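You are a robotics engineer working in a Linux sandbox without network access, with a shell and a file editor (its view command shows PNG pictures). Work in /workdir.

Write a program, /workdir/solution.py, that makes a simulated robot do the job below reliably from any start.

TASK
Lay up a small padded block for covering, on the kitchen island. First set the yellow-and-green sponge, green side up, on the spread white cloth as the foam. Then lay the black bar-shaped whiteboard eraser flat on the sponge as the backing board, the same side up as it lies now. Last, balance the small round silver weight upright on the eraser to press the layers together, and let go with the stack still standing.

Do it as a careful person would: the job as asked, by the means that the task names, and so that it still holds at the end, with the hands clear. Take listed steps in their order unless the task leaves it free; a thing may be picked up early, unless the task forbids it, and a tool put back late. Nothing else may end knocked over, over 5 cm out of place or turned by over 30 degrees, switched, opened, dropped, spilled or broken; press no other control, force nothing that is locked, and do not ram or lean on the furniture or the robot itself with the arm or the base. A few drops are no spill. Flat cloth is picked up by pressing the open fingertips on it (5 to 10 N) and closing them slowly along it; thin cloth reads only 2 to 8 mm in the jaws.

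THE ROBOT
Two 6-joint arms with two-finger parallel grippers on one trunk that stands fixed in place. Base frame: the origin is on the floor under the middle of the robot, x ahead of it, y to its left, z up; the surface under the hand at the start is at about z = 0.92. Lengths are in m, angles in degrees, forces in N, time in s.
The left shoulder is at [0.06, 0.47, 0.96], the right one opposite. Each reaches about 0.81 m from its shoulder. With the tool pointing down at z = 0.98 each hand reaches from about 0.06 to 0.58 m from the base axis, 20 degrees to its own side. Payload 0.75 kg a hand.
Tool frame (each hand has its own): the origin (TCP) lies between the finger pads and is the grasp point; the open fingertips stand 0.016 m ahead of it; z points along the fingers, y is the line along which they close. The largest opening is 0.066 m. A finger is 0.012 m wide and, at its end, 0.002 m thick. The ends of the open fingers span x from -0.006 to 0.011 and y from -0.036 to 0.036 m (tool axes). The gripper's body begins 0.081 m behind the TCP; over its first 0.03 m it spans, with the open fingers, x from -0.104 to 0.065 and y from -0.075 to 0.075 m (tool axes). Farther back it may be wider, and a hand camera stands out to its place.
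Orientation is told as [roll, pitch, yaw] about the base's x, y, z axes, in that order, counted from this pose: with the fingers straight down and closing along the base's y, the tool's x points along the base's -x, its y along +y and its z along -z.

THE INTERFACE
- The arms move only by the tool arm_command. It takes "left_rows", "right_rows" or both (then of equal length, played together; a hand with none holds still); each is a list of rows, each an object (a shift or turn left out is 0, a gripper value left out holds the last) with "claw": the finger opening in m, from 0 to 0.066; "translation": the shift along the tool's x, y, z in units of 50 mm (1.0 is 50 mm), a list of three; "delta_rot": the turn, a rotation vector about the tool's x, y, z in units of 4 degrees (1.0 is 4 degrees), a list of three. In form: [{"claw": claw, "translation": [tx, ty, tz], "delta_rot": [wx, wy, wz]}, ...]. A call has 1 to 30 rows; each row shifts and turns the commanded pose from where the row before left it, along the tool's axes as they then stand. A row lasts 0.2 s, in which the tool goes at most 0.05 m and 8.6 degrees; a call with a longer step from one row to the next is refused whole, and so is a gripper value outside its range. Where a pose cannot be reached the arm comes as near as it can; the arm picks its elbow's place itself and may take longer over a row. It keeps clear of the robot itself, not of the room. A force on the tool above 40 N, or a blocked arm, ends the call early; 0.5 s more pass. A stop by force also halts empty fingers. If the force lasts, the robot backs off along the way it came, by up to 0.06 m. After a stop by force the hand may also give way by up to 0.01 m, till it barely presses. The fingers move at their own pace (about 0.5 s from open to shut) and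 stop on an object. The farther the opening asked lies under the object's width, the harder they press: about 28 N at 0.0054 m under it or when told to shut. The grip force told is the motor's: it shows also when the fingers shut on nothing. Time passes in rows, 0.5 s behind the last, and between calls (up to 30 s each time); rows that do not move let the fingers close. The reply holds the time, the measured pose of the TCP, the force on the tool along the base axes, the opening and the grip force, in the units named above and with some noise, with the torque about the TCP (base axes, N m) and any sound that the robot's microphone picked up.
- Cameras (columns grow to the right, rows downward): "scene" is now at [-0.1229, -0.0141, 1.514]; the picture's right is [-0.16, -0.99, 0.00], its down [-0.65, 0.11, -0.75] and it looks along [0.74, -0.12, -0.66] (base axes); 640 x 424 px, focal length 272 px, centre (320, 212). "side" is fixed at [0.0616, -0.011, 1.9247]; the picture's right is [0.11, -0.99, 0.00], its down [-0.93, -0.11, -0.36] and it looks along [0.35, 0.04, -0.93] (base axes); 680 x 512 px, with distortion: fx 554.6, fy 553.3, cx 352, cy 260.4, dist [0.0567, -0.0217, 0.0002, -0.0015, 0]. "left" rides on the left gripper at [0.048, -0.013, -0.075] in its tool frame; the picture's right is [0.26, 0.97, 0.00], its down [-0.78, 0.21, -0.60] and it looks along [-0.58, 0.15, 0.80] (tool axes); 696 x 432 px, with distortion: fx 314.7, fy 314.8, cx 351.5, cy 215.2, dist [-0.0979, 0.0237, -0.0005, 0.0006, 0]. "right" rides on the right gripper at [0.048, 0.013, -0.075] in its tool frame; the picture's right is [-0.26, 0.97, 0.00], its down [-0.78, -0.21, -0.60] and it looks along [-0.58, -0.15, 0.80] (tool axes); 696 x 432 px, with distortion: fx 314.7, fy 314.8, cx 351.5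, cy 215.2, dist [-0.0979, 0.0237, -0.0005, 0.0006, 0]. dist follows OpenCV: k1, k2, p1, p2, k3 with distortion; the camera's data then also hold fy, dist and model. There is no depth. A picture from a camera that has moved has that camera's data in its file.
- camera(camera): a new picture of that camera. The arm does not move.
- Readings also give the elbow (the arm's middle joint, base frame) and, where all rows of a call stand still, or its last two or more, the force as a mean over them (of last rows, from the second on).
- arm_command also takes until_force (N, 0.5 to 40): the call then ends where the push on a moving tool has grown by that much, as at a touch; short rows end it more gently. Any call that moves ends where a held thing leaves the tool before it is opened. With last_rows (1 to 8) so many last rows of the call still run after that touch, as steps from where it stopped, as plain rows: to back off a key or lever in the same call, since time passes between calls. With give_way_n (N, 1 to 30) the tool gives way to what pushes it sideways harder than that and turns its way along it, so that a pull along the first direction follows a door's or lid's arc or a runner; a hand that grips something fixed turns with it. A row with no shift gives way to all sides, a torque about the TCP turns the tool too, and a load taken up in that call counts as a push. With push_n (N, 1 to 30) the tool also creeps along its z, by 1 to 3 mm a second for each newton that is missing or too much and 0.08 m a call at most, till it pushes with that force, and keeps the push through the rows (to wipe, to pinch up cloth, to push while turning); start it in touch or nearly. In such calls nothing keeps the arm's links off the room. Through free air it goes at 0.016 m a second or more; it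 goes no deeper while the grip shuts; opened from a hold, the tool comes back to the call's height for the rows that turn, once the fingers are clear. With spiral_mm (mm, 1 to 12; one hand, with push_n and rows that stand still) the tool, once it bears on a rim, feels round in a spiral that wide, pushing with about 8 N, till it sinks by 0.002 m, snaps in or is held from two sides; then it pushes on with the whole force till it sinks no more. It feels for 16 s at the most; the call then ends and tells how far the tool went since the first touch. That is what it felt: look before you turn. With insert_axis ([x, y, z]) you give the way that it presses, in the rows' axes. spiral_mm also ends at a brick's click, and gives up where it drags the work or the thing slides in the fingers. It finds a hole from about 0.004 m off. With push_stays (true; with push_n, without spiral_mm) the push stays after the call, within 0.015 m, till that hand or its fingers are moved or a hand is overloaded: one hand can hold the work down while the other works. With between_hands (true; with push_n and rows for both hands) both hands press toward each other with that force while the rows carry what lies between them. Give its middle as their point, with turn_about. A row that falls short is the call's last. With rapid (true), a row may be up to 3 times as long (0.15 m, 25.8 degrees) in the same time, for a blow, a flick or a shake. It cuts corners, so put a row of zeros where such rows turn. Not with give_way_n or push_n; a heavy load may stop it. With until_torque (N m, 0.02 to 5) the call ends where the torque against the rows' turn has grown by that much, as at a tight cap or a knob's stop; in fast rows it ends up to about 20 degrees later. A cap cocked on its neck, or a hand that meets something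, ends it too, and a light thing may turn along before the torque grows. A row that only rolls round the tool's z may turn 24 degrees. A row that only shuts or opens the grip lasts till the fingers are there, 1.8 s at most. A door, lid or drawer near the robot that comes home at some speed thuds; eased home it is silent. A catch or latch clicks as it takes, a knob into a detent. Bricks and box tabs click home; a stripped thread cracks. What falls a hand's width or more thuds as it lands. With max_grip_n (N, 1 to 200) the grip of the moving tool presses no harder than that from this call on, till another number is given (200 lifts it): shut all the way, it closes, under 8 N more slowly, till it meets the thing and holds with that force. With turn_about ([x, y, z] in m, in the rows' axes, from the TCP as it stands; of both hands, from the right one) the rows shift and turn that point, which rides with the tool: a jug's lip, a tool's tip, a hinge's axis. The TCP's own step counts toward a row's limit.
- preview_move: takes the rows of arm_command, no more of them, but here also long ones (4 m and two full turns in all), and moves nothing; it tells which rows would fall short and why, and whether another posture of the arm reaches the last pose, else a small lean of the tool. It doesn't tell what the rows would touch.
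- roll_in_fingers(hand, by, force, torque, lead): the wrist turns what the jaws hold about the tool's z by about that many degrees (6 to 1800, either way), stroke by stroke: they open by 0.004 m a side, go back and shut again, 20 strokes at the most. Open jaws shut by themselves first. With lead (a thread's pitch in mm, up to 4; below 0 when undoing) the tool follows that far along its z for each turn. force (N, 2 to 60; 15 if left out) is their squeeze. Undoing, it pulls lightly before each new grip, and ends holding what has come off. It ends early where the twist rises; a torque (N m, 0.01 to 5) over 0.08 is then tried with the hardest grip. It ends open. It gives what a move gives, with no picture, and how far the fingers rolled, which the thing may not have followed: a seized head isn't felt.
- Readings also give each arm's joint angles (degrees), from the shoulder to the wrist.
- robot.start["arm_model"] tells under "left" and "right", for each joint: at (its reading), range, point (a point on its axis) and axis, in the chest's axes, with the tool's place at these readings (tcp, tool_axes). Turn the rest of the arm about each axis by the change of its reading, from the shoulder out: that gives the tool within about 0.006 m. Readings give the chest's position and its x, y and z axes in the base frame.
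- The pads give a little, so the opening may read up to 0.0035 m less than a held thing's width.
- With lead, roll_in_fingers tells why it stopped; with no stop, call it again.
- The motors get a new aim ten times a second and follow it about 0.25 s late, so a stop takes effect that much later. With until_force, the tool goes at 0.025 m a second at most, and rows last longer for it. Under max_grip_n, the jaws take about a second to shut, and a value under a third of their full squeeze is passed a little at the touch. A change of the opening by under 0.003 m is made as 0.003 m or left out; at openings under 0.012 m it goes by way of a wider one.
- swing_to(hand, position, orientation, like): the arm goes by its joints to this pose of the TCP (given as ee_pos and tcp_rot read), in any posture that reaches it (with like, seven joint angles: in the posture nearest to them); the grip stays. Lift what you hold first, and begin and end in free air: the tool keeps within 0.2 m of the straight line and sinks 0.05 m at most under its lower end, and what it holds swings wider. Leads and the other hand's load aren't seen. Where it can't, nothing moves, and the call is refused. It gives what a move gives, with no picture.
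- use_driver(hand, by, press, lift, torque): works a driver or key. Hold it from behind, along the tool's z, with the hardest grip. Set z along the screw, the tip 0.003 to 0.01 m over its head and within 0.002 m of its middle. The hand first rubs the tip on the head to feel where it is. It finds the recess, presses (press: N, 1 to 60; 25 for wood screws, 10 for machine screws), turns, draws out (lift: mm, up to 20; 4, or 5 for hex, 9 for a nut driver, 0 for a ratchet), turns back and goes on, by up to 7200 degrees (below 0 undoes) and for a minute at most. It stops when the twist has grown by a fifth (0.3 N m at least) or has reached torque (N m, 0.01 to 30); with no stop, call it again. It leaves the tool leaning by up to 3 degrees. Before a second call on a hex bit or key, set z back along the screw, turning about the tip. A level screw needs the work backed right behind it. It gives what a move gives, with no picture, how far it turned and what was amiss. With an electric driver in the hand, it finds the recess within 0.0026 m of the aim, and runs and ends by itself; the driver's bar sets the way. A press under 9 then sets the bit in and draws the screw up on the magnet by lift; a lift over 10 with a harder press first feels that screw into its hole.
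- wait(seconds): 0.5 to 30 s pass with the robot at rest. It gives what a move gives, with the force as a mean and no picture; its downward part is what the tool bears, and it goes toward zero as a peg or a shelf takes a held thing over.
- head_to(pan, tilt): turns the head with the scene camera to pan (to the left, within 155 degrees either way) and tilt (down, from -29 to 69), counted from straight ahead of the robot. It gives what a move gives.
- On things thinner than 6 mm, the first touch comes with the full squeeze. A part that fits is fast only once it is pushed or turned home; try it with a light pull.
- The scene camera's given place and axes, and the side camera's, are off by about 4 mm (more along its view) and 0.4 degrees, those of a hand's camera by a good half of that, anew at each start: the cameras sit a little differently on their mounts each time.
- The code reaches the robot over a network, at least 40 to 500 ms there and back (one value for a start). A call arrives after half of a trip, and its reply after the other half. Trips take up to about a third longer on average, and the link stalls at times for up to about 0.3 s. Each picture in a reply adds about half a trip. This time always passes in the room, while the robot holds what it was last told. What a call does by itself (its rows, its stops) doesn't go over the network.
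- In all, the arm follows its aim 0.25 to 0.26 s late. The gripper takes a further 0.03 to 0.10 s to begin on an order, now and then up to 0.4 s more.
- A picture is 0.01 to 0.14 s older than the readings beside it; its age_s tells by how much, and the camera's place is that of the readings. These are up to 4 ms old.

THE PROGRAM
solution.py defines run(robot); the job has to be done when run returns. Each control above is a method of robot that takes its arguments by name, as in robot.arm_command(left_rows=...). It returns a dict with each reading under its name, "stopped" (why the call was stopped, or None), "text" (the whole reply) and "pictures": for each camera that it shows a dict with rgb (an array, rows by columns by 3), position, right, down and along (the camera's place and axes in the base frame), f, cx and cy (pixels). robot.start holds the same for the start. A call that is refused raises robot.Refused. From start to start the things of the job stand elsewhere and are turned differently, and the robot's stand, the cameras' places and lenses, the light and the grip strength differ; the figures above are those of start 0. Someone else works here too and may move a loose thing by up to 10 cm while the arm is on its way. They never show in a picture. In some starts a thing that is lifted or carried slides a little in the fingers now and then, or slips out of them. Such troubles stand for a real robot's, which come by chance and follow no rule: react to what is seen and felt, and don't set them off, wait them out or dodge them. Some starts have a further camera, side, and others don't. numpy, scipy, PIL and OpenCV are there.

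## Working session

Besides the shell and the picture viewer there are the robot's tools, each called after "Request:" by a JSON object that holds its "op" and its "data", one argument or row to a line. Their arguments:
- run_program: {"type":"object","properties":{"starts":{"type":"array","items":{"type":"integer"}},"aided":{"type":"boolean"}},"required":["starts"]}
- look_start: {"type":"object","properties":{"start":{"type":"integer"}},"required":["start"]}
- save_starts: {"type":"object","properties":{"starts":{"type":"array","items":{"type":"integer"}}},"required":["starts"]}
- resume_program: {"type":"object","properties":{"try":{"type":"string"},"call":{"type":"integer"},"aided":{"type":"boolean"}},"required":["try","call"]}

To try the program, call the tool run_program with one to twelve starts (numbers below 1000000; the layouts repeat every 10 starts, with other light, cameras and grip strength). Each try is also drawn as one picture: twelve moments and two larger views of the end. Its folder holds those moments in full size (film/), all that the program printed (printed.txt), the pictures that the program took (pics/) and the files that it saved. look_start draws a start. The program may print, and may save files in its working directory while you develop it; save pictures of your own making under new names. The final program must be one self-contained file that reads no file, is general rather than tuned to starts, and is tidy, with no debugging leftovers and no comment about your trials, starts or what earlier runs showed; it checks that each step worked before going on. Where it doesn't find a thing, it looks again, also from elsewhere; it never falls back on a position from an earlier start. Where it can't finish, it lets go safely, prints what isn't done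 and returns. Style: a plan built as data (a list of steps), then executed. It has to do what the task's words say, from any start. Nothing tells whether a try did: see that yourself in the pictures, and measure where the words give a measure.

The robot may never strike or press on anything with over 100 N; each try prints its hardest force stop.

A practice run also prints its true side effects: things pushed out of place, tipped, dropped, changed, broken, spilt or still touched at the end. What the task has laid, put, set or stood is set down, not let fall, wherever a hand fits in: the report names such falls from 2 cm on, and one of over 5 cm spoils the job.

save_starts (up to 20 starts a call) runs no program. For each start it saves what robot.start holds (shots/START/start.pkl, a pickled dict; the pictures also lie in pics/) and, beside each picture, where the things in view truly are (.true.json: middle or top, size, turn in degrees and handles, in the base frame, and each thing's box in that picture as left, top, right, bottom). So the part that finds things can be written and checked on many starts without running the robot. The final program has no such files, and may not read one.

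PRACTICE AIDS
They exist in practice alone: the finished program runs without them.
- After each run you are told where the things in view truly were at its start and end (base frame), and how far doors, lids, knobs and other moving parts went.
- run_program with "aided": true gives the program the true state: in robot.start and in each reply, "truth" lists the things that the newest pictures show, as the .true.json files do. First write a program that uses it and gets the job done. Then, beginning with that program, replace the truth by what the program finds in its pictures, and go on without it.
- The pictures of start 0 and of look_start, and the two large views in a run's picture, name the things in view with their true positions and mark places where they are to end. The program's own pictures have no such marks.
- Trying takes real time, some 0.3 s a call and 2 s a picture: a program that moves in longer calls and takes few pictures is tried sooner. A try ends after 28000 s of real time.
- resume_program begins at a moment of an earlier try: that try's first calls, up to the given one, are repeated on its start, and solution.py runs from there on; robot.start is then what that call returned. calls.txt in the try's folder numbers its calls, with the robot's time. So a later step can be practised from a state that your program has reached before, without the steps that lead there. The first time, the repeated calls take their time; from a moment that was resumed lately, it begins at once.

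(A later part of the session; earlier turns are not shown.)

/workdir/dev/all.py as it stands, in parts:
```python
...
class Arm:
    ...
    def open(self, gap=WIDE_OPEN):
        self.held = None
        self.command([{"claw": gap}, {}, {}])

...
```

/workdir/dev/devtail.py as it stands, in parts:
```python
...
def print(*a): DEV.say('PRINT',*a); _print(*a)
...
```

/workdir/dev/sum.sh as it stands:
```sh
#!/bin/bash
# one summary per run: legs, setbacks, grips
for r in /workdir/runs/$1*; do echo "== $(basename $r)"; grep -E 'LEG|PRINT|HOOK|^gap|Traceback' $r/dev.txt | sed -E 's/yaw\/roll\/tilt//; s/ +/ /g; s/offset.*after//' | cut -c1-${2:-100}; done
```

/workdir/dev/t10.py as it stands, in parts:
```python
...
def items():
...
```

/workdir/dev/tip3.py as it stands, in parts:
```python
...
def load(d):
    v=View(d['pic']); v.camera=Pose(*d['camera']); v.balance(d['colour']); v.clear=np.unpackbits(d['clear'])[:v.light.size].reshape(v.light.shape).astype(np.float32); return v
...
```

View /workdir/pics/m0.png

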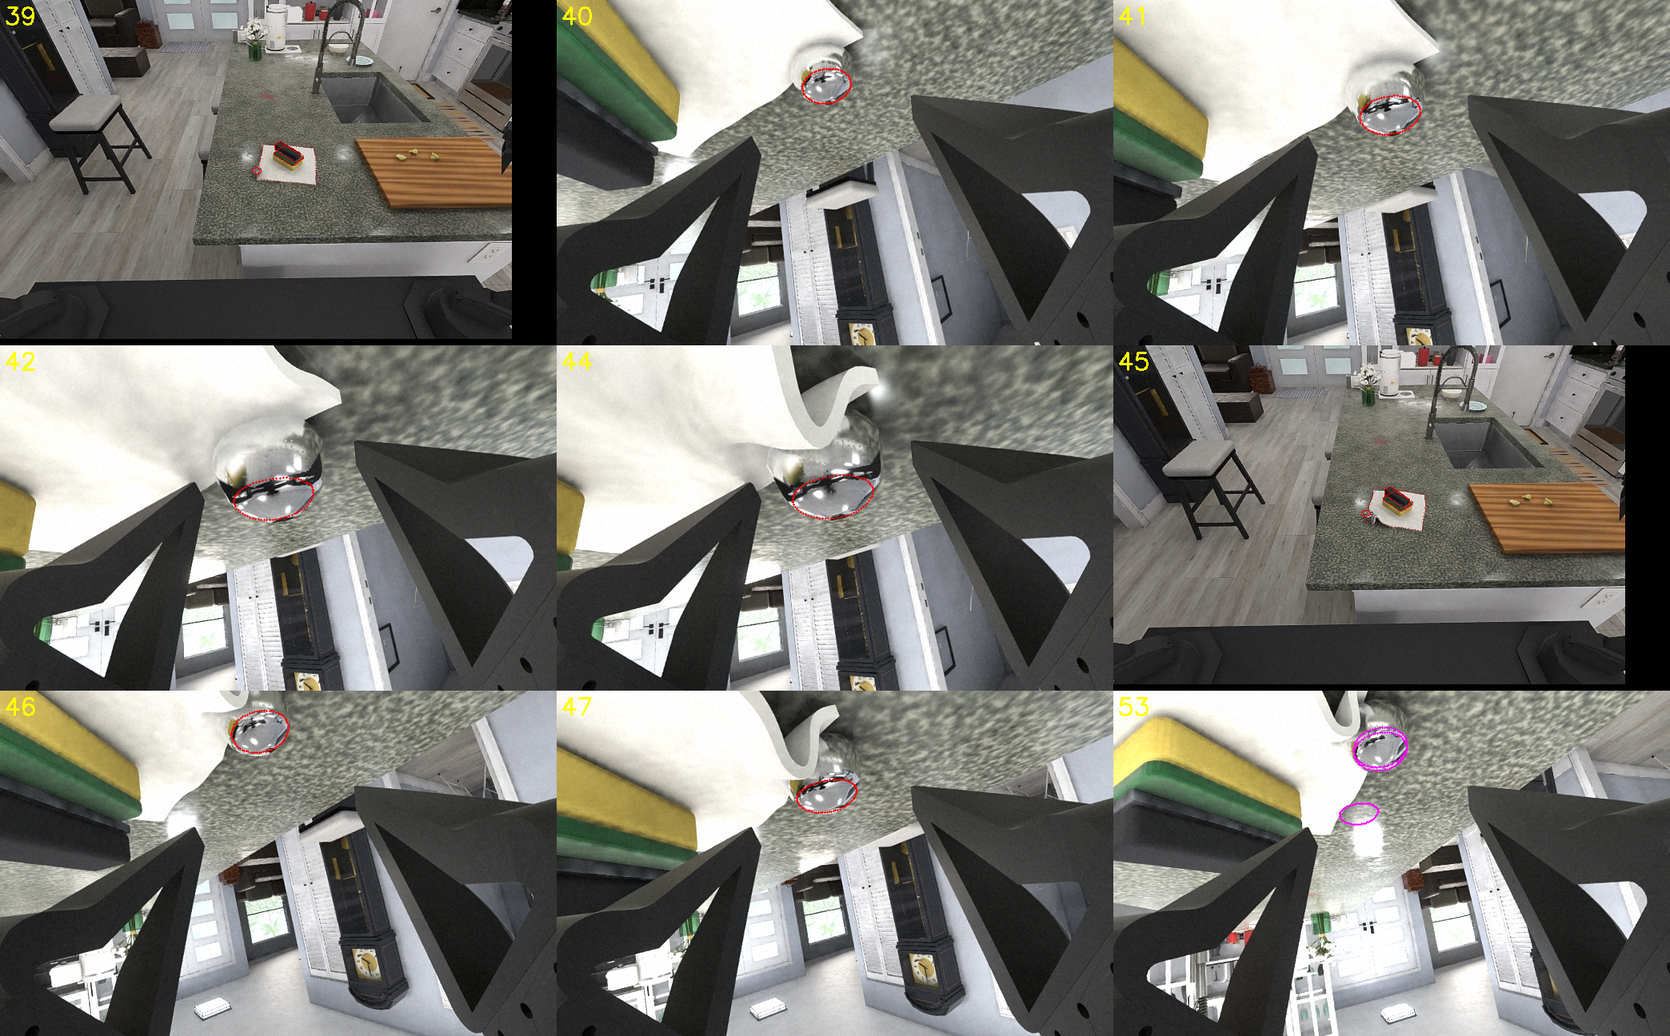

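```bash
cd /workdir; cat dev/exp_grip.py dev/exp_lift.py dev/drop_hook.py; cat dev/devtail.py; ls runs | cut -d_ -f1 | uniq -c | tr '\n' ' '
```

```text
import numpy as np, pickle
from scipy.spatial.transform import Rotation
VAR=%s
def run(robot):
    def show(tag,r):
        c=robot.camera(camera='left'); t={x['name']:x for x in c['truth']}
        print(tag,r['left_finger_gap'],r['left_gripper_force'],r['left_ee_pos'],t.get('napkin weight',{}).get('centre'),r['stopped'] and 'STOP')
    r=robot.wait(seconds=0.5); R=Rotation.from_euler('xyz',r['left_tcp_rot'],degrees=True).as_matrix()@np.diag([-1,1,-1.])
    fwd=R[:,2]*[1,1,0]; fwd/=np.linalg.norm(fwd)
    def go(v,n=3): return robot.arm_command(left_rows=[{'translation':(R.T@v/0.05/n).tolist()}]*n+[{}])
    f,d,forces=VAR
    show('moved',go(fwd*f+[0,0,-d]))
    for N in forces: show(N,robot.arm_command(left_rows=[{'claw':0.0},{},{}],max_grip_n=N))
    show('lift',go(np.array([0,0,0.03]),5))
import numpy as np
from scipy.spatial.transform import Rotation
VAR=%s
def run(robot):
    def show(tag,r):
        c=robot.camera(camera='left'); t={x['name']:x for x in c['truth']}.get('napkin weight',{})
        print(tag,r['left_finger_gap'],r['left_gripper_force'],r['left_ee_pos'],r['left_wrist_force'],t.get('centre'),t.get('tilt'),r['stopped'] and 'STOP')
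        return r
    r=robot.arm_command(left_rows=[{}]); R=Rotation.from_euler('xyz',r['left_tcp_rot'],degrees=True).as_matrix()@np.diag([-1,1,-1.])
    show('start',r)
    fwd=R[:,2]*[1,1,0]; fwd/=np.linalg.norm(fwd)
    def go(v,n=3): return robot.arm_command(left_rows=[{'translation':(R.T@v/0.05/n).tolist()}]*n+[{}])
    f,d,N=VAR
    if f or d: show('moved',go(fwd*f+[0,0,-d]))
    if N: show(N,robot.arm_command(left_rows=[{'claw':0.0},{},{}],max_grip_n=N))
    show('up',go(np.array([0,0,0.018])))
    for i in range(5):
        if show('up',go(np.array([0,0,0.007]),2))['stopped']: break

# put the weight on the cloth once, as if it had been dropped there
_move=Job.move
def _hooked(self, thing, support=None):
    if thing.name=='weight' and support and not getattr(self,'hooked',0):
        goals,costs=self.goals(thing,support)
        leg=choose_leg(self.arms,thing,goals,costs,self.scene.relief(thing),self.scene.room(thing),self.scene.snags(thing))
        if leg and leg.final:
            rng=np.random.default_rng(int(abs(thing.pose.pos[0])*1e7)%1000)
            cl,sp=self.things['cloth'],self.things['sponge']
            pts=cl.pose.apply(np.c_[rng.uniform(-0.08,0.08,(300,2)),np.zeros(300)]); pts=pts[sp.beyond(pts)>0.024]
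            to=thing.pose.pos-sp.pose.pos
            pts=pts[np.cos(bearing(pts-sp.pose.pos)-bearing(to))>-0.2]
            for p in pts[:20]:
                leg=choose_leg(self.arms,thing,standing(p[0],p[1],cl.top,np.radians(np.arange(0,360,30))),np.zeros(12),self.scene.relief(thing),self.scene.room(thing),self.scene.snags(thing))
                if leg and leg.final:
                    self.hooked=1; DEV.leg(thing,leg); DEV.say('HOOK beyond',sp.beyond(p)*1000)
                    self.take(thing,leg); self.put(thing,leg,None); thing.pose=None
                    return
    return _move(self,thing,support)
Job.move=_hooked
MOST_MOVES=9


import pickle, traceback
np.set_printoptions(precision=1,suppress=True,linewidth=200)
class Dev:
    n=0; log=[]; lines=[]; truth={}
    def say(s,*a):
        s.lines.append(' '.join(str(x) for x in a))
    def entry(s,sc,v,**k):
        s.n+=1
        s.log.append(dict(n=s.n,pic=s.lastpic,camera=(v.camera.pos,v.camera.rot),things={t.name:(t.pose.pos,t.pose.rot) for t in sc.things if t.pose},truth=dict(s.truth),clear=np.packbits(v.clear>0),marks=[],**k))
    def head(s,sc,v):
        s.entry(sc,v,side='head',colour=sc.counter.colour); s.say(f'#{s.n} head',sc.head_look)
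    def view(s,sc,arm,v):
        s.entry(sc,v,tool=(arm.pose.pos,arm.pose.rot),gap=arm.gap,side=arm.side,held=arm.held and arm.held.name,colour=arm.stone_colour)
        s.say(f'#{s.n} {arm.side} reg',getattr(v,'quality',None),'err',arm.error.pos*1000,np.degrees(vector_of(arm.error.rot)),'bend',round(np.degrees(joints_for(arm.side,arm.reading)[2])),'gap',arm.gap)
    def mark(s,th,v,p,ok):
        if s.log and p is not None: s.log[-1]['marks'].append((v.project(p.apply(th.outline(v,p)[0])),ok))
    def held(s,arm,th,v,seen):
        s.say('   held',th.name,getattr(th,'last',None),seen and f'{(th.pose.inverse()@seen).pos*1000} {np.degrees(vector_of(th.pose.rot.T@seen.rot))}')
        s.mark(th,v,seen or getattr(th,"lastpose",None),seen is not None)
    def found(s,how,th,v,p):
        t=s.truth.get({'cloth':'dish cloth','eraser':'whiteboard eraser','weight':'napkin weight'}.get(th.name,th.name))
        s.say('  ',how,th.name,getattr(th,'last',None),p and f'{p.pos*1000} {np.degrees(p.yaw):.0f}','dt',p and t and (p.pos-t['centre'])[:2]*1000, getattr(th,'scores','') if how=='search' else '')
        s.mark(th,v,p or getattr(th,'lastpose',None),p is not None)
    def miss(s,arm,m): s.say('   miss',m[:3]*1000,round(float(np.degrees(m[3])),1))
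    def leg(s,th,leg):
        st=stance_of(leg.arm.side,leg.source@leg.grip); en=stance_of(leg.arm.side,leg.target@leg.grip)
        t=f'LEG {th.name} {'stack' if leg.final else 'shift'} {leg.arm.side} cost {leg.cost:.2f} yaw/roll/tilt {np.degrees(st[3:])} -> {np.degrees(en[3:])} to {leg.target.pos*1000}'
        s.say(t)
DEV=Dev()
class Spy:
    def __init__(s,r):
        s.r=r; s.start=r.start; s.Refused=r.Refused
        if not all(k in (s.start.get('pictures') or {}) for k in ('left','right')):
            s.start=dict(r.wait(seconds=0.5)); s.start['pictures']={k:r.camera(camera=k)['pictures'][k] for k in ('left','right')}
    def __getattr__(s,k):
        f=getattr(s.r,k)
        def g(**a):
            out=f(**a)
            if k=='camera':
                DEV.lastpic=out['pictures'][a['camera']]
                DEV.truth.update({t['name']:t for t in out.get('truth') or []})
            if out.get('stopped'): DEV.say('STOPPED',out['stopped'])
            return out
        return g
_run=run; _print=print
def print(*a): DEV.say('PRINT',*a); _print(*a)
def run(robot):
    try: _run(Spy(robot))
    except Exception: print(traceback.format_exc()[-700:])
    finally:
        open('dev.txt','w').write('\n'.join(l for l in DEV.lines if not l.startswith('PRINT LEG')))
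        pickle.dump(DEV.log,open('log.pkl','wb'))
      1 002       3 003       3 004       4 005      12 008       1 009       1 010       1 011       1 012       2 013       2 014       1 015       1 016       4 017       4 018       2 019       3 020       6 021       6 022       1 023       1 024       1 025       1 026       1 027       6 028       1 029       1 030       5 031       1 032       1 033       1 034       1 035       1 036       4 037       4 038      10 039       4 040       3 041       4 042      12 043       4 044       1 045      10 046       1 047      12 048       4 049       3 050       4 051      12 052      12 053 
```

```bash
cd /workdir; grep -n '' runs/053_start156/calls.txt | sed -n '70,110p' | cut -c1-150; grep -l HOOK runs/*/dev.txt | head -30
```

```text
70:70 137.5 s camera
71:71 140.0 s arm_command
72:72 140.2 s camera
73:73 143.3 s arm_command
74:74 143.5 s camera
75:75 149.2 s arm_command
76:76 149.4 s camera
77:77 156.0 s arm_command
78:78 156.2 s camera
79:79 158.5 s arm_command
80:80 158.6 s camera
81:81 161.5 s arm_command
82:82 161.7 s camera
83:83 163.1 s arm_command
84:84 165.4 s arm_command
85:85 167.3 s arm_command
86:86 167.5 s camera
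87:87 171.1 s arm_command
88:88 172.8 s arm_command
89:89 178.7 s arm_command
90:90 180.2 s arm_command
91:91 180.4 s camera
92:92 187.5 s arm_command
93:93 187.6 s camera
94:94 189.9 s arm_command
95:95 190.1 s camera
96:96 193.1 s arm_command
97:97 193.3 s camera
98:98 194.9 s arm_command
99:99 195.2 s camera
100:100 196.6 s arm_command
101:101 196.7 s camera
102:102 198.3 s arm_command
103:103 200.6 s arm_command
104:104 202.1 s arm_command
105:105 205.2 s arm_command
106:106 211.0 s arm_command
107:107 211.2 s camera
108:108 218.3 s arm_command
109:109 218.4 s camera
110:110 220.7 s arm_command
runs/028_start31/dev.txt
runs/028_start33/dev.txt
runs/028_start35/dev.txt
runs/028_start36/dev.txt
runs/028_start38/dev.txt
runs/028_start39/dev.txt
runs/031_start30/dev.txt
runs/031_start33/dev.txt
runs/031_start35/dev.txt
runs/031_start37/dev.txt
runs/031_start44/dev.txt
runs/042_start110/dev.txt
runs/042_start111/dev.txt
runs/042_start112/dev.txt
runs/042_start113/dev.txt
```

```bash
cd /workdir; dev/sum.sh 028 110 | grep -v -E 'sponge stack|eraser stack|eraser shift|sponge shift'; dev/sum.sh 031 110 | grep -v -E 'sponge stack|eraser stack|eraser shift|sponge shift'
```

```text
== 028_start31
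gap 0.0374 3.3  [ 0.2 1.7 -1.6]
gap 0.0363 3.2  [ 1. -2.4 -1. ]
gap 0.0292 23.5  [-0.1 0.9 -1.2]
PRINT Looking again: the sponge is not where it was
gap 0.0292 23.5  [ 1. -0.5 -0.8]
PRINT Looking again: the sponge is not where it was
gap 0.0292 23.5  [-0.1 1.3 -1.3]
LEG weight stack left cost 0.28 [-14.8 0. -20. ] -> [-20.5 0. -20. ] to [496.2 78.7 925. ]
HOOK beyond 82.40973990381084
gap 0.0384 30.8  [ 1.5 -2.4 -0.3]
LEG weight stack left cost 0.56 [ -2.8 0. -25. ] -> [ 5.8 0. -25. ] to [568.9 183.6 982.5]
gap 0.038 29.4  [-0.5 -3.1 -1.9]
PRINT Done: the stack stands, and the hands are clear.
== 028_start33
gap 0.036 3.0  [-0.5 -0.2 -3. ]
gap 0.0292 25.9  [-0. 2.1 -0.6]
PRINT Looking again: the sponge is not where it was
PRINT Looking again: the sponge is not where it was
LEG weight shift left cost 3.31 [-24.5 0. -25. ] -> [-19.8 0. -25. ] to [330. -60. 920.]
gap 0.0377 25.8  [-0.2 -2. -2.2]
PRINT Looking again: the weight has slipped out of the fingers
LEG weight stack left cost 0.90 [-53.2 0. -30. ] -> [-58.3 0. -30. ] to [519.7 83.5 925. ]
HOOK beyond 41.54162054365771
PRINT Looking again: the weight is not where it was
LEG weight shift left cost 3.34 [-41. 0. -30.] -> [-18.8 0. -30. ] to [330. -90. 920.]
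gap 0.0377 25.7  [ 1.1 -0. -0.8]
PRINT Looking again: the weight has slipped out of the fingers
LEG weight shift left cost 5.78 [-56.3 0. -25. ] -> [-18.2 0. -25. ] to [330. -90. 920.]
gap 0.0343 25.5  [-0.2 -2.5 1.3]
PRINT Looking again: the fingers did not close on the weight
LEG weight shift left cost 4.56 [-151.7 0. 25. ] -> [-111.7 0. 25. ] to [300. 90. 920.]
gap 0.0405 26.0  [0.5 0.3 0.3]
PRINT Looking again: the weight has slipped out of the fingers
PRINT Not done: set the sponge, green side up, on the cloth; lay the eraser flat on the sponge; balance the we
== 028_start35
PRINT Looking again: the sponge has been moved
PRINT Looking again: the sponge has been moved
gap 0.0382 3.4  [ 1.7 2.6 -3.3]
gap 0.0351 3.0  [ 3.7 3.7 -0.1]
gap 0.0294 22.6  [-0.2 0.6 -1.9]
gap 0.0291 22.1  [ 1.3 1.5 -0.3]
LEG weight stack left cost 0.45 [ 19.4 0. -25. ] -> [ 23.3 0. -25. ] to [444.7 11.4 925. ]
HOOK beyond 94.15449642199434
gap 0.0385 25.2  [ 4.2 -1.4 -0.8]
LEG weight stack left cost 0.58 [ 6. 0. -25.] -> [ -0.3 0. -25. ] to [526.2 106.5 981.5]
gap 0.0382 25.5  [ 1.7 1.5 -1.8]
PRINT Done: the stack stands, and the hands are clear.
== 028_start36
gap 0.0361 3.3  [-0.7 -0.6 -2.3]
gap 0.0294 23.0  [3. 0.3 0.2]
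LEG weight shift left cost 4.15 [-10.3 -0. -40. ] -> [ -8.4 0. -40. ] to [360. 60. 920.]
gap 0.0386 26.5  [ 2.1 -0.8 -0.5]
LEG weight stack right cost 0.51 [ -0.6 0. -25. ] -> [-19.3 0. -25. ] to [428.7 -84.7 924.9]
HOOK beyond 47.86270411124071
gap 0.0389 25.9  [ 2. -2.7 -1.4]
LEG weight stack right cost 0.85 [ -2.6 0. -30. ] -> [ -0.2 0. -30. ] to [524.8 -82.1 981.3]
gap 0.0386 25.4  [ 0.5 -0.4 0.2]
PRINT Done: the stack stands, and the hands are clear.
== 028_start38
gap 0.0354 3.8  [ 2.8 -0.4 -1.2]
gap 0.0292 22.4  [ 2.1 0.3 -0.9]
PRINT Looking again: the sponge is not where it was
PRINT Looking again: the eraser has come down off the middle of the sponge
PRINT Looking again: the eraser has come down off the middle of the sponge
LEG weight shift left cost 2.16 [ -9.1 0. -20. ] -> [-27.1 0. -20. ] to [330. 60. 920.]
gap 0.0388 25.8  [1.7 1. 0.6]
LEG weight stack right cost 0.28 [ -9.1 0. -20. ] -> [-17. 0. -20.] to [ 388.8 -147. 924.9]
HOOK beyond 48.15665059042323
gap 0.0388 26.2  [ 1.1 -1.9 -0.5]
LEG weight stack right cost 0.31 [ 17.3 0. -20. ] -> [ 21. 0. -20.] to [468.8 -72.9 982.4]
gap 0.0388 26.7  [ 1.9 -0.1 -2.4]
PRINT Done: the stack stands, and the hands are clear.
== 028_start39
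gap 0.0352 3.3  [0.7 0.3 3.2]
gap 0.029 22.2  [0.9 1.6 0.7]
PRINT Looking again: the sponge is not where it was
gap 0.0292 22.4  [ 0.5 2.7 -0.1]
LEG weight stack left cost 0.00 [38.9 0. 0. ] -> [32.6 0. 0. ] to [466.1 209. 925. ]
HOOK beyond 50.772012325600734
gap 0.0386 25.4  [ 0.5 0.4 -0.9]
PRINT Looking again: the weight has slipped out of the fingers
LEG weight stack left cost 0.45 [ -7.6 0. -25. ] -> [-10.3 0. -25. ] to [531.6 132.7 981.9]
gap 0.0388 25.9  [ 1.7 0. -0.8]
PRINT Done: the stack stands, and the hands are clear.
== 031_start30
gap 0.0348 3.3  [-2.3 0.9 -2.5]
gap 0.0293 26.9  [-0.7 0.2 -0.5]
LEG weight shift left cost 2.92 [ -8.3 0. -35. ] -> [ -8.7 0. -35. ] to [390. 30. 920.]
PRINT Looking again: the weight is not where it was
LEG weight shift left cost 4.67 [ 7.3 0. -45. ] -> [ -9.3 -0. -45. ] to [390. 30. 920.]
gap 0.0388 27.3  [2.1 0.5 0.9]
LEG weight stack right cost 0.45 [ 5. 0. -25.] -> [ -3.6 0. -25. ] to [ 456.1 -213.5 924.9]
HOOK beyond 49.47242774800465
gap 0.0386 27.4  [-1.1 -0.6 -1.4]
PRINT Looking again: the weight has slipped out of the fingers
LEG weight stack right cost 0.49 [-13.1 0. -25. ] -> [-20. 0. -25.] to [ 525.4 -133.9 981.5]
gap 0.0386 27.1  [ 1. -1.4 -0.8]
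PRINT Looking again: the weight has slipped out of the fingers
LEG weight stack right cost 0.47 [-13.9 0. -25. ] -> [-20. 0. -25.] to [ 525.4 -133.9 981.5]
gap 0.0388 27.1  [ 2.9 -1.7 -1.1]
PRINT Done: the stack stands, and the hands are clear.
== 031_start33
gap 0.0357 3.2  [-1.2 -0.4 -2.3]
gap 0.0289 26.5  [2.2 0.9 3.5]
LEG weight shift left cost 2.68 [ -7. 0. -20.] -> [ -7.2 0. -20. ] to [360. 60. 920.]
PRINT Looking again: the weight is not where it was
LEG weight shift left cost 3.17 [ 1.4 0. -30. ] -> [ -7.7 0. -30. ] to [360. 60. 920.]
gap 0.0388 25.9  [-0.1 -0.4 0.9]
LEG weight stack right cost 1.00 [-145.8 0. 25. ] -> [-130.4 0. 25. ] to [473.5 -29.1 925. ]
HOOK beyond 35.66886202210802
gap 0.0388 26.3  [-1.6 -2.4 -2.3]
gap 0.0292 25.7  [ 1. 1.5 -1.2]
PRINT Looking again: the eraser has come down off the middle of the sponge
LEG weight shift right cost 1.70 [ 48.3 0. -25. ] -> [ 51.6 0. -25. ] to [360. -30. 920.]
gap 0.0388 24.7  [ 0.8 -0.2 -1.1]
gap 0.0292 26.0  [ 0.8 -0.4 -1.2]
PRINT Not done: balance the weight upright on the eraser
== 031_start35
gap 0.032 3.4  [ 1.7 -0.6 -0.3]
gap 0.0294 23.0  [-0.9 2.3 -4.6]
gap 0.0291 22.5  [ 1.7 -0.9 -2.6]
LEG weight stack left cost 0.44 [ 19.4 0. -25. ] -> [ 21.1 0. -25. ] to [457.1 27.2 925. ]
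HOOK beyond 73.9721516681601
gap 0.0385 25.8  [ 1.5 0.3 -0.8]
PRINT Looking again: the weight has slipped out of the fingers
LEG weight stack left cost 0.55 [ 0.5 0. -25. ] -> [ 5.4 0. -25. ] to [524.9 109.9 981.6]
gap 0.0387 25.8  [ 2.4 0.9 -0.9]
PRINT Looking again: the weight has slipped out of the fingers
LEG weight stack left cost 0.52 [ 0.5 0. -25. ] -> [ 5.4 0. -25. ] to [524.9 109.9 981.6]
gap 0.0387 25.8  [ 2.9 -1. -0.8]
PRINT Looking again: the weight has slipped out of the fingers
LEG weight stack left cost 0.88 [ 38.1 0. -25. ] -> [ 5.4 0. -25. ] to [524.9 109.9 981.6]
gap 0.0387 25.8  [-0.2 -0.8 -0.4]
PRINT Done: the stack stands, and the hands are clear.
== 031_start37
gap 0.0344 3.6  [ 0. 1.6 -4.1]
gap 0.0292 22.0  [-0.5 -1.7 -0.7]
LEG weight shift left cost 2.23 [-5. 0. -5.] -> [-6.4 0. -5. ] to [360. 60. 920.]
gap 0.0385 26.3  [ 1. -1.7 -1.5]
LEG weight stack right cost 0.62 [-18.2 0. -25. ] -> [-54.3 0. -25. ] to [443.2 -57. 924.9]
HOOK beyond 27.969653564653107
gap 0.0385 26.0  [ 1.6 -2. -0.1]
LEG weight stack right cost 3.08 [-57.9 0. -35. ] -> [-18.9 0. -35. ] to [527.3 -78.5 981.8]
gap 0.0385 24.7  [2.2 0.1 1.9]
PRINT Done: the stack stands, and the hands are clear.
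== 031_start44
gap 0.0326 3.8  [-1.1 -2.8 -1.2]
gap 0.0291 22.8  [-0.6 1.6 -1.9]
LEG weight shift left cost 4.26 [ -3. 0. -40.] -> [ -8.4 0. -40. ] to [360. 60. 920.]
gap 0.0387 25.1  [ 2.6 1.2 -0.5]
LEG weight stack right cost 0.45 [ 16.3 0. -25. ] -> [ 27.5 0. -25. ] to [ 495. -145.9 925. ]
HOOK beyond 29.49629469458924
gap 0.0387 26.5  [ 3.8 2.9 -0.8]
LEG weight stack right cost 0.89 [ 7.2 0. -30. ] -> [ 3. 0. -30.] to [539.4 -78.6 982.5]
PRINT Looking again: the weight has been moved
LEG weight stack right cost 0.89 [ 10.3 0. -30. ] -> [ 3. 0. -30.] to [539.4 -78.6 982.5]
gap 0.0387 26.3  [ 0.6 0.9 -2.1]
PRINT Done: the stack stands, and the hands are clear.
```

```bash
cd /workdir; python - <<'E'
import pickle,numpy as np
log=pickle.load(open('runs/053_start156/log.pkl','rb'))
for i in (37,38,39,40,41,43,44,45):
    print(i+1,{k:v for k,v in log[i]['truth']['napkin weight'].items() if k not in('box',)})
print(log[38]['truth']['dish cloth'])
E
```

```text
38 {'name': 'napkin weight', 'centre': [0.439, 0.052, 0.94], 'size': [0.04, 0.04, 0.027], 'yaw': 8.0, 'tilt': 1, 'foot_top_z': [0.926, 0.954]}
39 {'name': 'napkin weight', 'centre': [0.503, -0.008, 0.936], 'size': [0.04, 0.04, 0.027], 'yaw': 2.0, 'tilt': 10, 'foot_top_z': [0.919, 0.954]}
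40 {'name': 'napkin weight', 'centre': [0.503, -0.008, 0.936], 'size': [0.04, 0.04, 0.027], 'yaw': 2.0, 'tilt': 10, 'foot_top_z': [0.919, 0.954]}
41 {'name': 'napkin weight', 'centre': [0.503, -0.008, 0.936], 'size': [0.04, 0.04, 0.027], 'yaw': 2.0, 'tilt': 10, 'foot_top_z': [0.919, 0.954]}
42 {'name': 'napkin weight', 'centre': [0.504, -0.006, 0.936], 'size': [0.04, 0.04, 0.027], 'yaw': 4.0, 'tilt': 10, 'foot_top_z': [0.919, 0.953]}
44 {'name': 'napkin weight', 'centre': [0.508, -0.002, 0.936], 'size': [0.04, 0.04, 0.027], 'yaw': 11.0, 'tilt': 9, 'foot_top_z': [0.92, 0.952]}
45 {'name': 'napkin weight', 'centre': [0.511, -0.003, 0.936], 'size': [0.04, 0.04, 0.027], 'yaw': 12.0, 'tilt': 9, 'foot_top_z': [0.919, 0.953]}
46 {'name': 'napkin weight', 'centre': [0.511, -0.003, 0.936], 'size': [0.04, 0.04, 0.027], 'yaw': 12.0, 'tilt': 9, 'foot_top_z': [0.919, 0.953]}
{'name': 'dish cloth', 'centre': [0.558, -0.119, 0.923], 'corners': [[0.667, -0.033, 0.923], [0.472, -0.006, 0.923], [0.443, -0.2, 0.923], [0.64, -0.229, 0.923]], 'top_z': 0.925, 'own_corners': [[0.472, -0.006, 0.923], [0.443, -0.2, 0.923], [0.64, -0.229, 0.923], [0.667, -0.033, 0.923]], 'lies_open': 1.0}
```

```bash
cd /workdir; grep -n -A75 'LEG weight' runs/053_start152/dev.txt | sed -n '1,110p' | cut -c1-200; grep -v -c camera runs/053_start152/calls.txt
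```

```text
63:LEG weight shift left cost 4.97 yaw/roll/tilt [  1.2   0.  -45. ] -> [ -8.7   0.  -45. ] to [360.  60. 920.]
64-#21 left reg (199, 212) err [-3.3 -0.4 -4.9] [-1.5  2.4 -0.3] bend 48 gap 0.0659
65-   confirm weight (0.0, 0.0, 1.0) None dt None 
66-   search weight (0.36, 0.93, 1.0) None dt None 0.77
67-   search weight (0.0, 0.23, 1.0) None dt None 0.43
68-   search weight (0.08, 0.54, 1.0) None dt None 0.43
69-   search weight (0.25, 0.87, 1.0) None dt None 0.43
70-   lingers 0.0 1.0
71-PRINT Looking again: the weight is not where it was
72-#22 head 0
73-   search cloth (0.82, 0.86, 0.6) [524.8 -83.8 919.9] 7 dt [ 1.8 -1.8] 0.7
74-   confirm sponge (0.77, 1.0, 0.14) [529.6 -88.7 924.9] 57 dt [-1.4 -4.7] 
75-   confirm eraser (1.0, 0.99, 1.0) [529.9 -85.2 955.5] 54 dt [-3.1 -2.2] 
76-   search weight (0.88, 0.4) [753. 124. 920.] 0 dt [-19.  -5.] 0.98
77-LEG? None
78:LEG weight shift left cost 6.73 yaw/roll/tilt [ -4.6   0.  -65. ] -> [-21.6   0.  -65. ] to [690. 120. 920.]
79-#23 left reg (196, 207) err [-3.4 -1.1 -5.6] [-1.2  2.2 -0.2] bend 44 gap 0.0659
80-   confirm weight (0.68, 0.77, 0.96) [762.6 124.8 919.8] -30 dt [-9.4 -4.2] 
81-#24 left reg (180, 212) err [-3.3 -1.  -5.1] [-1.2  2.2 -0.3] bend 34 gap 0.0659
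82-   confirm weight (0.68, 0.77, 0.96) None dt None 
83-   search weight (0.68, 0.77, 0.96) None dt None 0.63
84-   lingers 0.72 1.0
85-   miss [-1.5  0.1  2. ] 0.3
86-#25 left reg (155, 210) err [-4.1 -0.4 -4.6] [-1.1  2.3 -0.5] bend 19 gap 0.0659
87-   confirm weight (0.68, 0.77, 0.96) None dt None 
88-   search weight (0.68, 0.77, 0.96) None dt None 0.46
89-   lingers 0.54 1.0
90-   miss [1.6 1.  1. ] 0.6
91-gap 0.0343 drag
92-STOPPED stopped in row 6 (left hand): the force on the tool passed its limit at 40 N (the readings are from after the stop); the commanded pose is now the measured one
93-PRINT Looking again: the left arm was stopped: stopped in row 6 (left hand): the force on the tool passed its limit at 40 N (the readings are from after the stop); the commanded pose is now the mea
94-#26 head 0
95-   search cloth (0.82, 0.86, 0.6) [524.8 -83.8 919.9] 7 dt [ 1.8 -1.8] 0.7
96-   confirm sponge (0.77, 1.0, 0.14) [529.6 -88.6 924.9] 57 dt [-1.4 -4.6] 
97-   confirm eraser (1.0, 0.99, 1.0) [529.9 -85.2 955.5] 54 dt [-3.1 -2.2] 
98-   confirm weight (0.79, 0.45) [762.6 124.8 920. ] -30 dt [-1.4 -3.2] 
99-LEG? None
100:LEG weight shift left cost 8.90 yaw/roll/tilt [ -5.1   0.  -65. ] -> [-21.6   0.  -65. ] to [690. 120. 920.]
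101-#27 left reg (181, 193) err [-3.8 -1.3 -5.4] [-1.2  2.2 -0.2] bend 40 gap 0.0659
102-   confirm weight (0.83, 0.8, 0.3) [753.7 123.2 920. ] -30 dt [-10.3  -4.8] 
103-#28 left reg (174, 202) err [-3.  -0.7 -5.2] [-1.2  2.2 -0.3] bend 37 gap 0.0659
104-   confirm weight (0.83, 0.8, 0.3) None dt None 
105-   search weight (0.83, 0.8, 0.3) None dt None 0.63
106-   lingers 0.71 1.0
107-   miss [ 1.5  2.5 -0.2] 0.3
108-#29 left reg (141, 208) err [-3.3  0.1 -4.6] [-1.2  2.3 -0.3] bend 27 gap 0.0659
109-   confirm weight (0.83, 0.8, 0.3) None dt None 
110-   search weight (0.83, 0.8, 0.3) None dt None 0.48
111-   lingers 0.55 1.0
112-   miss [-0.2  0.4  0.6] 0.5
113-gap 0.03 drag
114-STOPPED stopped in row 7 (left hand): the held thing left the tool; the commanded pose is now the measured one
115-PRINT Looking again: the left arm was stopped: stopped in row 7 (left hand): the held thing left the tool; the commanded pose is now the measured one
116-#30 head 0
117-   search cloth (0.82, 0.87, 0.59) [524.8 -83.8 919.9] 8 dt [ 1.8 -1.8] 0.7
118-   confirm sponge (0.77, 1.0, 0.14) [529.6 -88.6 924.9] 57 dt [-1.4 -4.6] 
119-   confirm eraser (1.0, 0.99, 1.0) [530.  -85.2 955.5] 54 dt [-3.  -2.2] 
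120-   confirm weight (0.87, 0.6) [753.7 123.2 920. ] -30 dt [-8.3  2.2] 
121-LEG? None
122:LEG weight shift left cost 6.85 yaw/roll/tilt [ -4.6   0.  -65. ] -> [-21.6   0.  -65. ] to [690. 120. 920.]
123-#31 left reg (192, 208) err [-3.  -0.7 -5.3] [-1.2  2.2 -0.3] bend 45 gap 0.0659
124-   confirm weight (0.71, 0.79, 0.87) [751.9 116.6 919.8] -30 dt [-10.1  -4.4] 
125-#32 left reg (194, 212) err [-2.8 -0.2 -5.4] [-1.2  2.2 -0.3] bend 36 gap 0.0659
126-   confirm weight (0.71, 0.79, 0.87) None dt None 
127-   search weight (0.71, 0.79, 0.87) None dt None 0.66
128-   lingers 0.73 1.0
129-   miss [ 2.5 -0.   1.3] 0.4
130-#33 left reg (142, 205) err [-3.6  0.2 -4.6] [-1.2  2.3 -0.2] bend 27 gap 0.0659
131-   confirm weight (0.71, 0.79, 0.87) None dt None 
132-   lingers 0.51 1.0
133-   miss [-1.3 -0.6  1.3] 0.6
134-gap 0.0257 drag
135-STOPPED stopped in row 2 (left hand): the held thing left the tool; the commanded pose is now the measured one
136-PRINT Looking again: the left arm was stopped: stopped in row 2 (left hand): the held thing left the tool; the commanded pose is now the measured one
137-#34 head 0
138-   search cloth (0.82, 0.86, 0.6) [524.8 -83.8 919.9] 7 dt [ 1.8 -1.8] 0.7
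139-   confirm sponge (0.77, 1.0, 0.14) [529.6 -88.6 924.9] 57 dt [-1.4 -4.6] 
140-   confirm eraser (1.0, 0.99, 1.0) [529.9 -85.2 955.5] 54 dt [-3.1 -2.2] 
141-   confirm weight (0.67, 0.55) [751.9 116.6 920. ] -30 dt [-22.1   3.6] 
142-LEG? None
143:LEG weight shift left cost 7.02 yaw/roll/tilt [ -3.9   0.  -65. ] -> [-21.6   0.  -65. ] to [690. 120. 920.]
144-#35 left reg (201, 220) err [-2.9 -0.8 -5.6] [-1.2  2.2 -0.2] bend 44 gap 0.0659
145-   confirm weight (0.67, 0.8, 1.0) [762.8 108.8 919.8] -30 dt [-11.2  -4.2] 
146-#36 left reg (185, 216) err [-3.5 -0.3 -5.6] [-1.1  2.3 -0.2] bend 27 gap 0.0659
147-   confirm weight (0.67, 0.8, 1.0) None dt None 
148-   search weight (0.67, 0.8, 1.0) None dt None 0.62
149-   lingers 0.73 1.0
150-   miss [0.6 0.3 1.9] 0.2
151-#37 left reg (143, 216) err [-5.9 -0.5 -4.9] [-1.1  2.3 -0.4] bend 11 gap 0.0659
152-   confirm weight (0.67, 0.8, 1.0) None dt None 
153-   search weight (0.67, 0.8, 1.0) None dt None 0.47
154-   lingers 0.51 1.0
155-   miss [-2.2  0.1  0.4] 0.6
156-gap 0.0 drag
157-PRINT Looking again: the fingers did not close on the weight
158-STOPPED stopped in row 7 (left hand): the force on the tool passed its limit at 40 N (the readings are from after the stop); the commanded pose is now the measured one
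159-PRINT Looking again: the left arm was stopped: stopped in row 7 (left hand): the force on the tool passed its limit at 40 N (the readings are from after the stop); the commanded pose is now the me
160-STOPPED stopped in row 5 (left hand): the force on the tool passed its limit at 40 N (the readings are from after the stop); the commanded pose is now the measured one
161-PRINT Looking again: the left arm was stopped: stopped in row 5 (left hand): the force on the tool passed its limit at 40 N (the readings are from after the stop); the commanded pose is now the me
162-STOPPED stopped in row 4 (left hand): the force on the tool passed its limit at 40 N (the readings are from after the stop); the commanded pose is now the measured one
163-PRINT Looking again: the left arm was stopped: stopped in row 4 (left hand): the force on the tool passed its limit at 40 N (the readings are from after the stop); the commanded pose is now the me
164-STOPPED stopped in row 5 (left hand): the force on the tool passed its limit at 40 N (the readings are from after the stop); the commanded pose is now the measured one
165-PRINT Looking again: the left arm was stopped: stopped in row 5 (left hand): the force on the tool passed its limit at 40 N (the readings are from after the stop); the commanded pose is now the me
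166-#38 head 0
167-   search cloth (0.82, 0.87, 0.59) [524.8 -83.9 919.9] 7 dt [ 1.8 -1.9] 0.7
168-   confirm sponge (0.77, 1.0, 0.14) [529.6 -88.6 924.9] 57 dt [-1.4 -4.6] 
169-   confirm eraser (1.0, 0.99, 1.0) [529.9 -85.2 955.5] 54 dt [-3.1 -2.2] 
170-   confirm weight (0.55, 0.5) [762.8 108.8 920. ] -30 dt [-22.2   3.8] 
171-PRINT Looking again: neither arm can bring the weight to its place
172-#39 head 0
99
```

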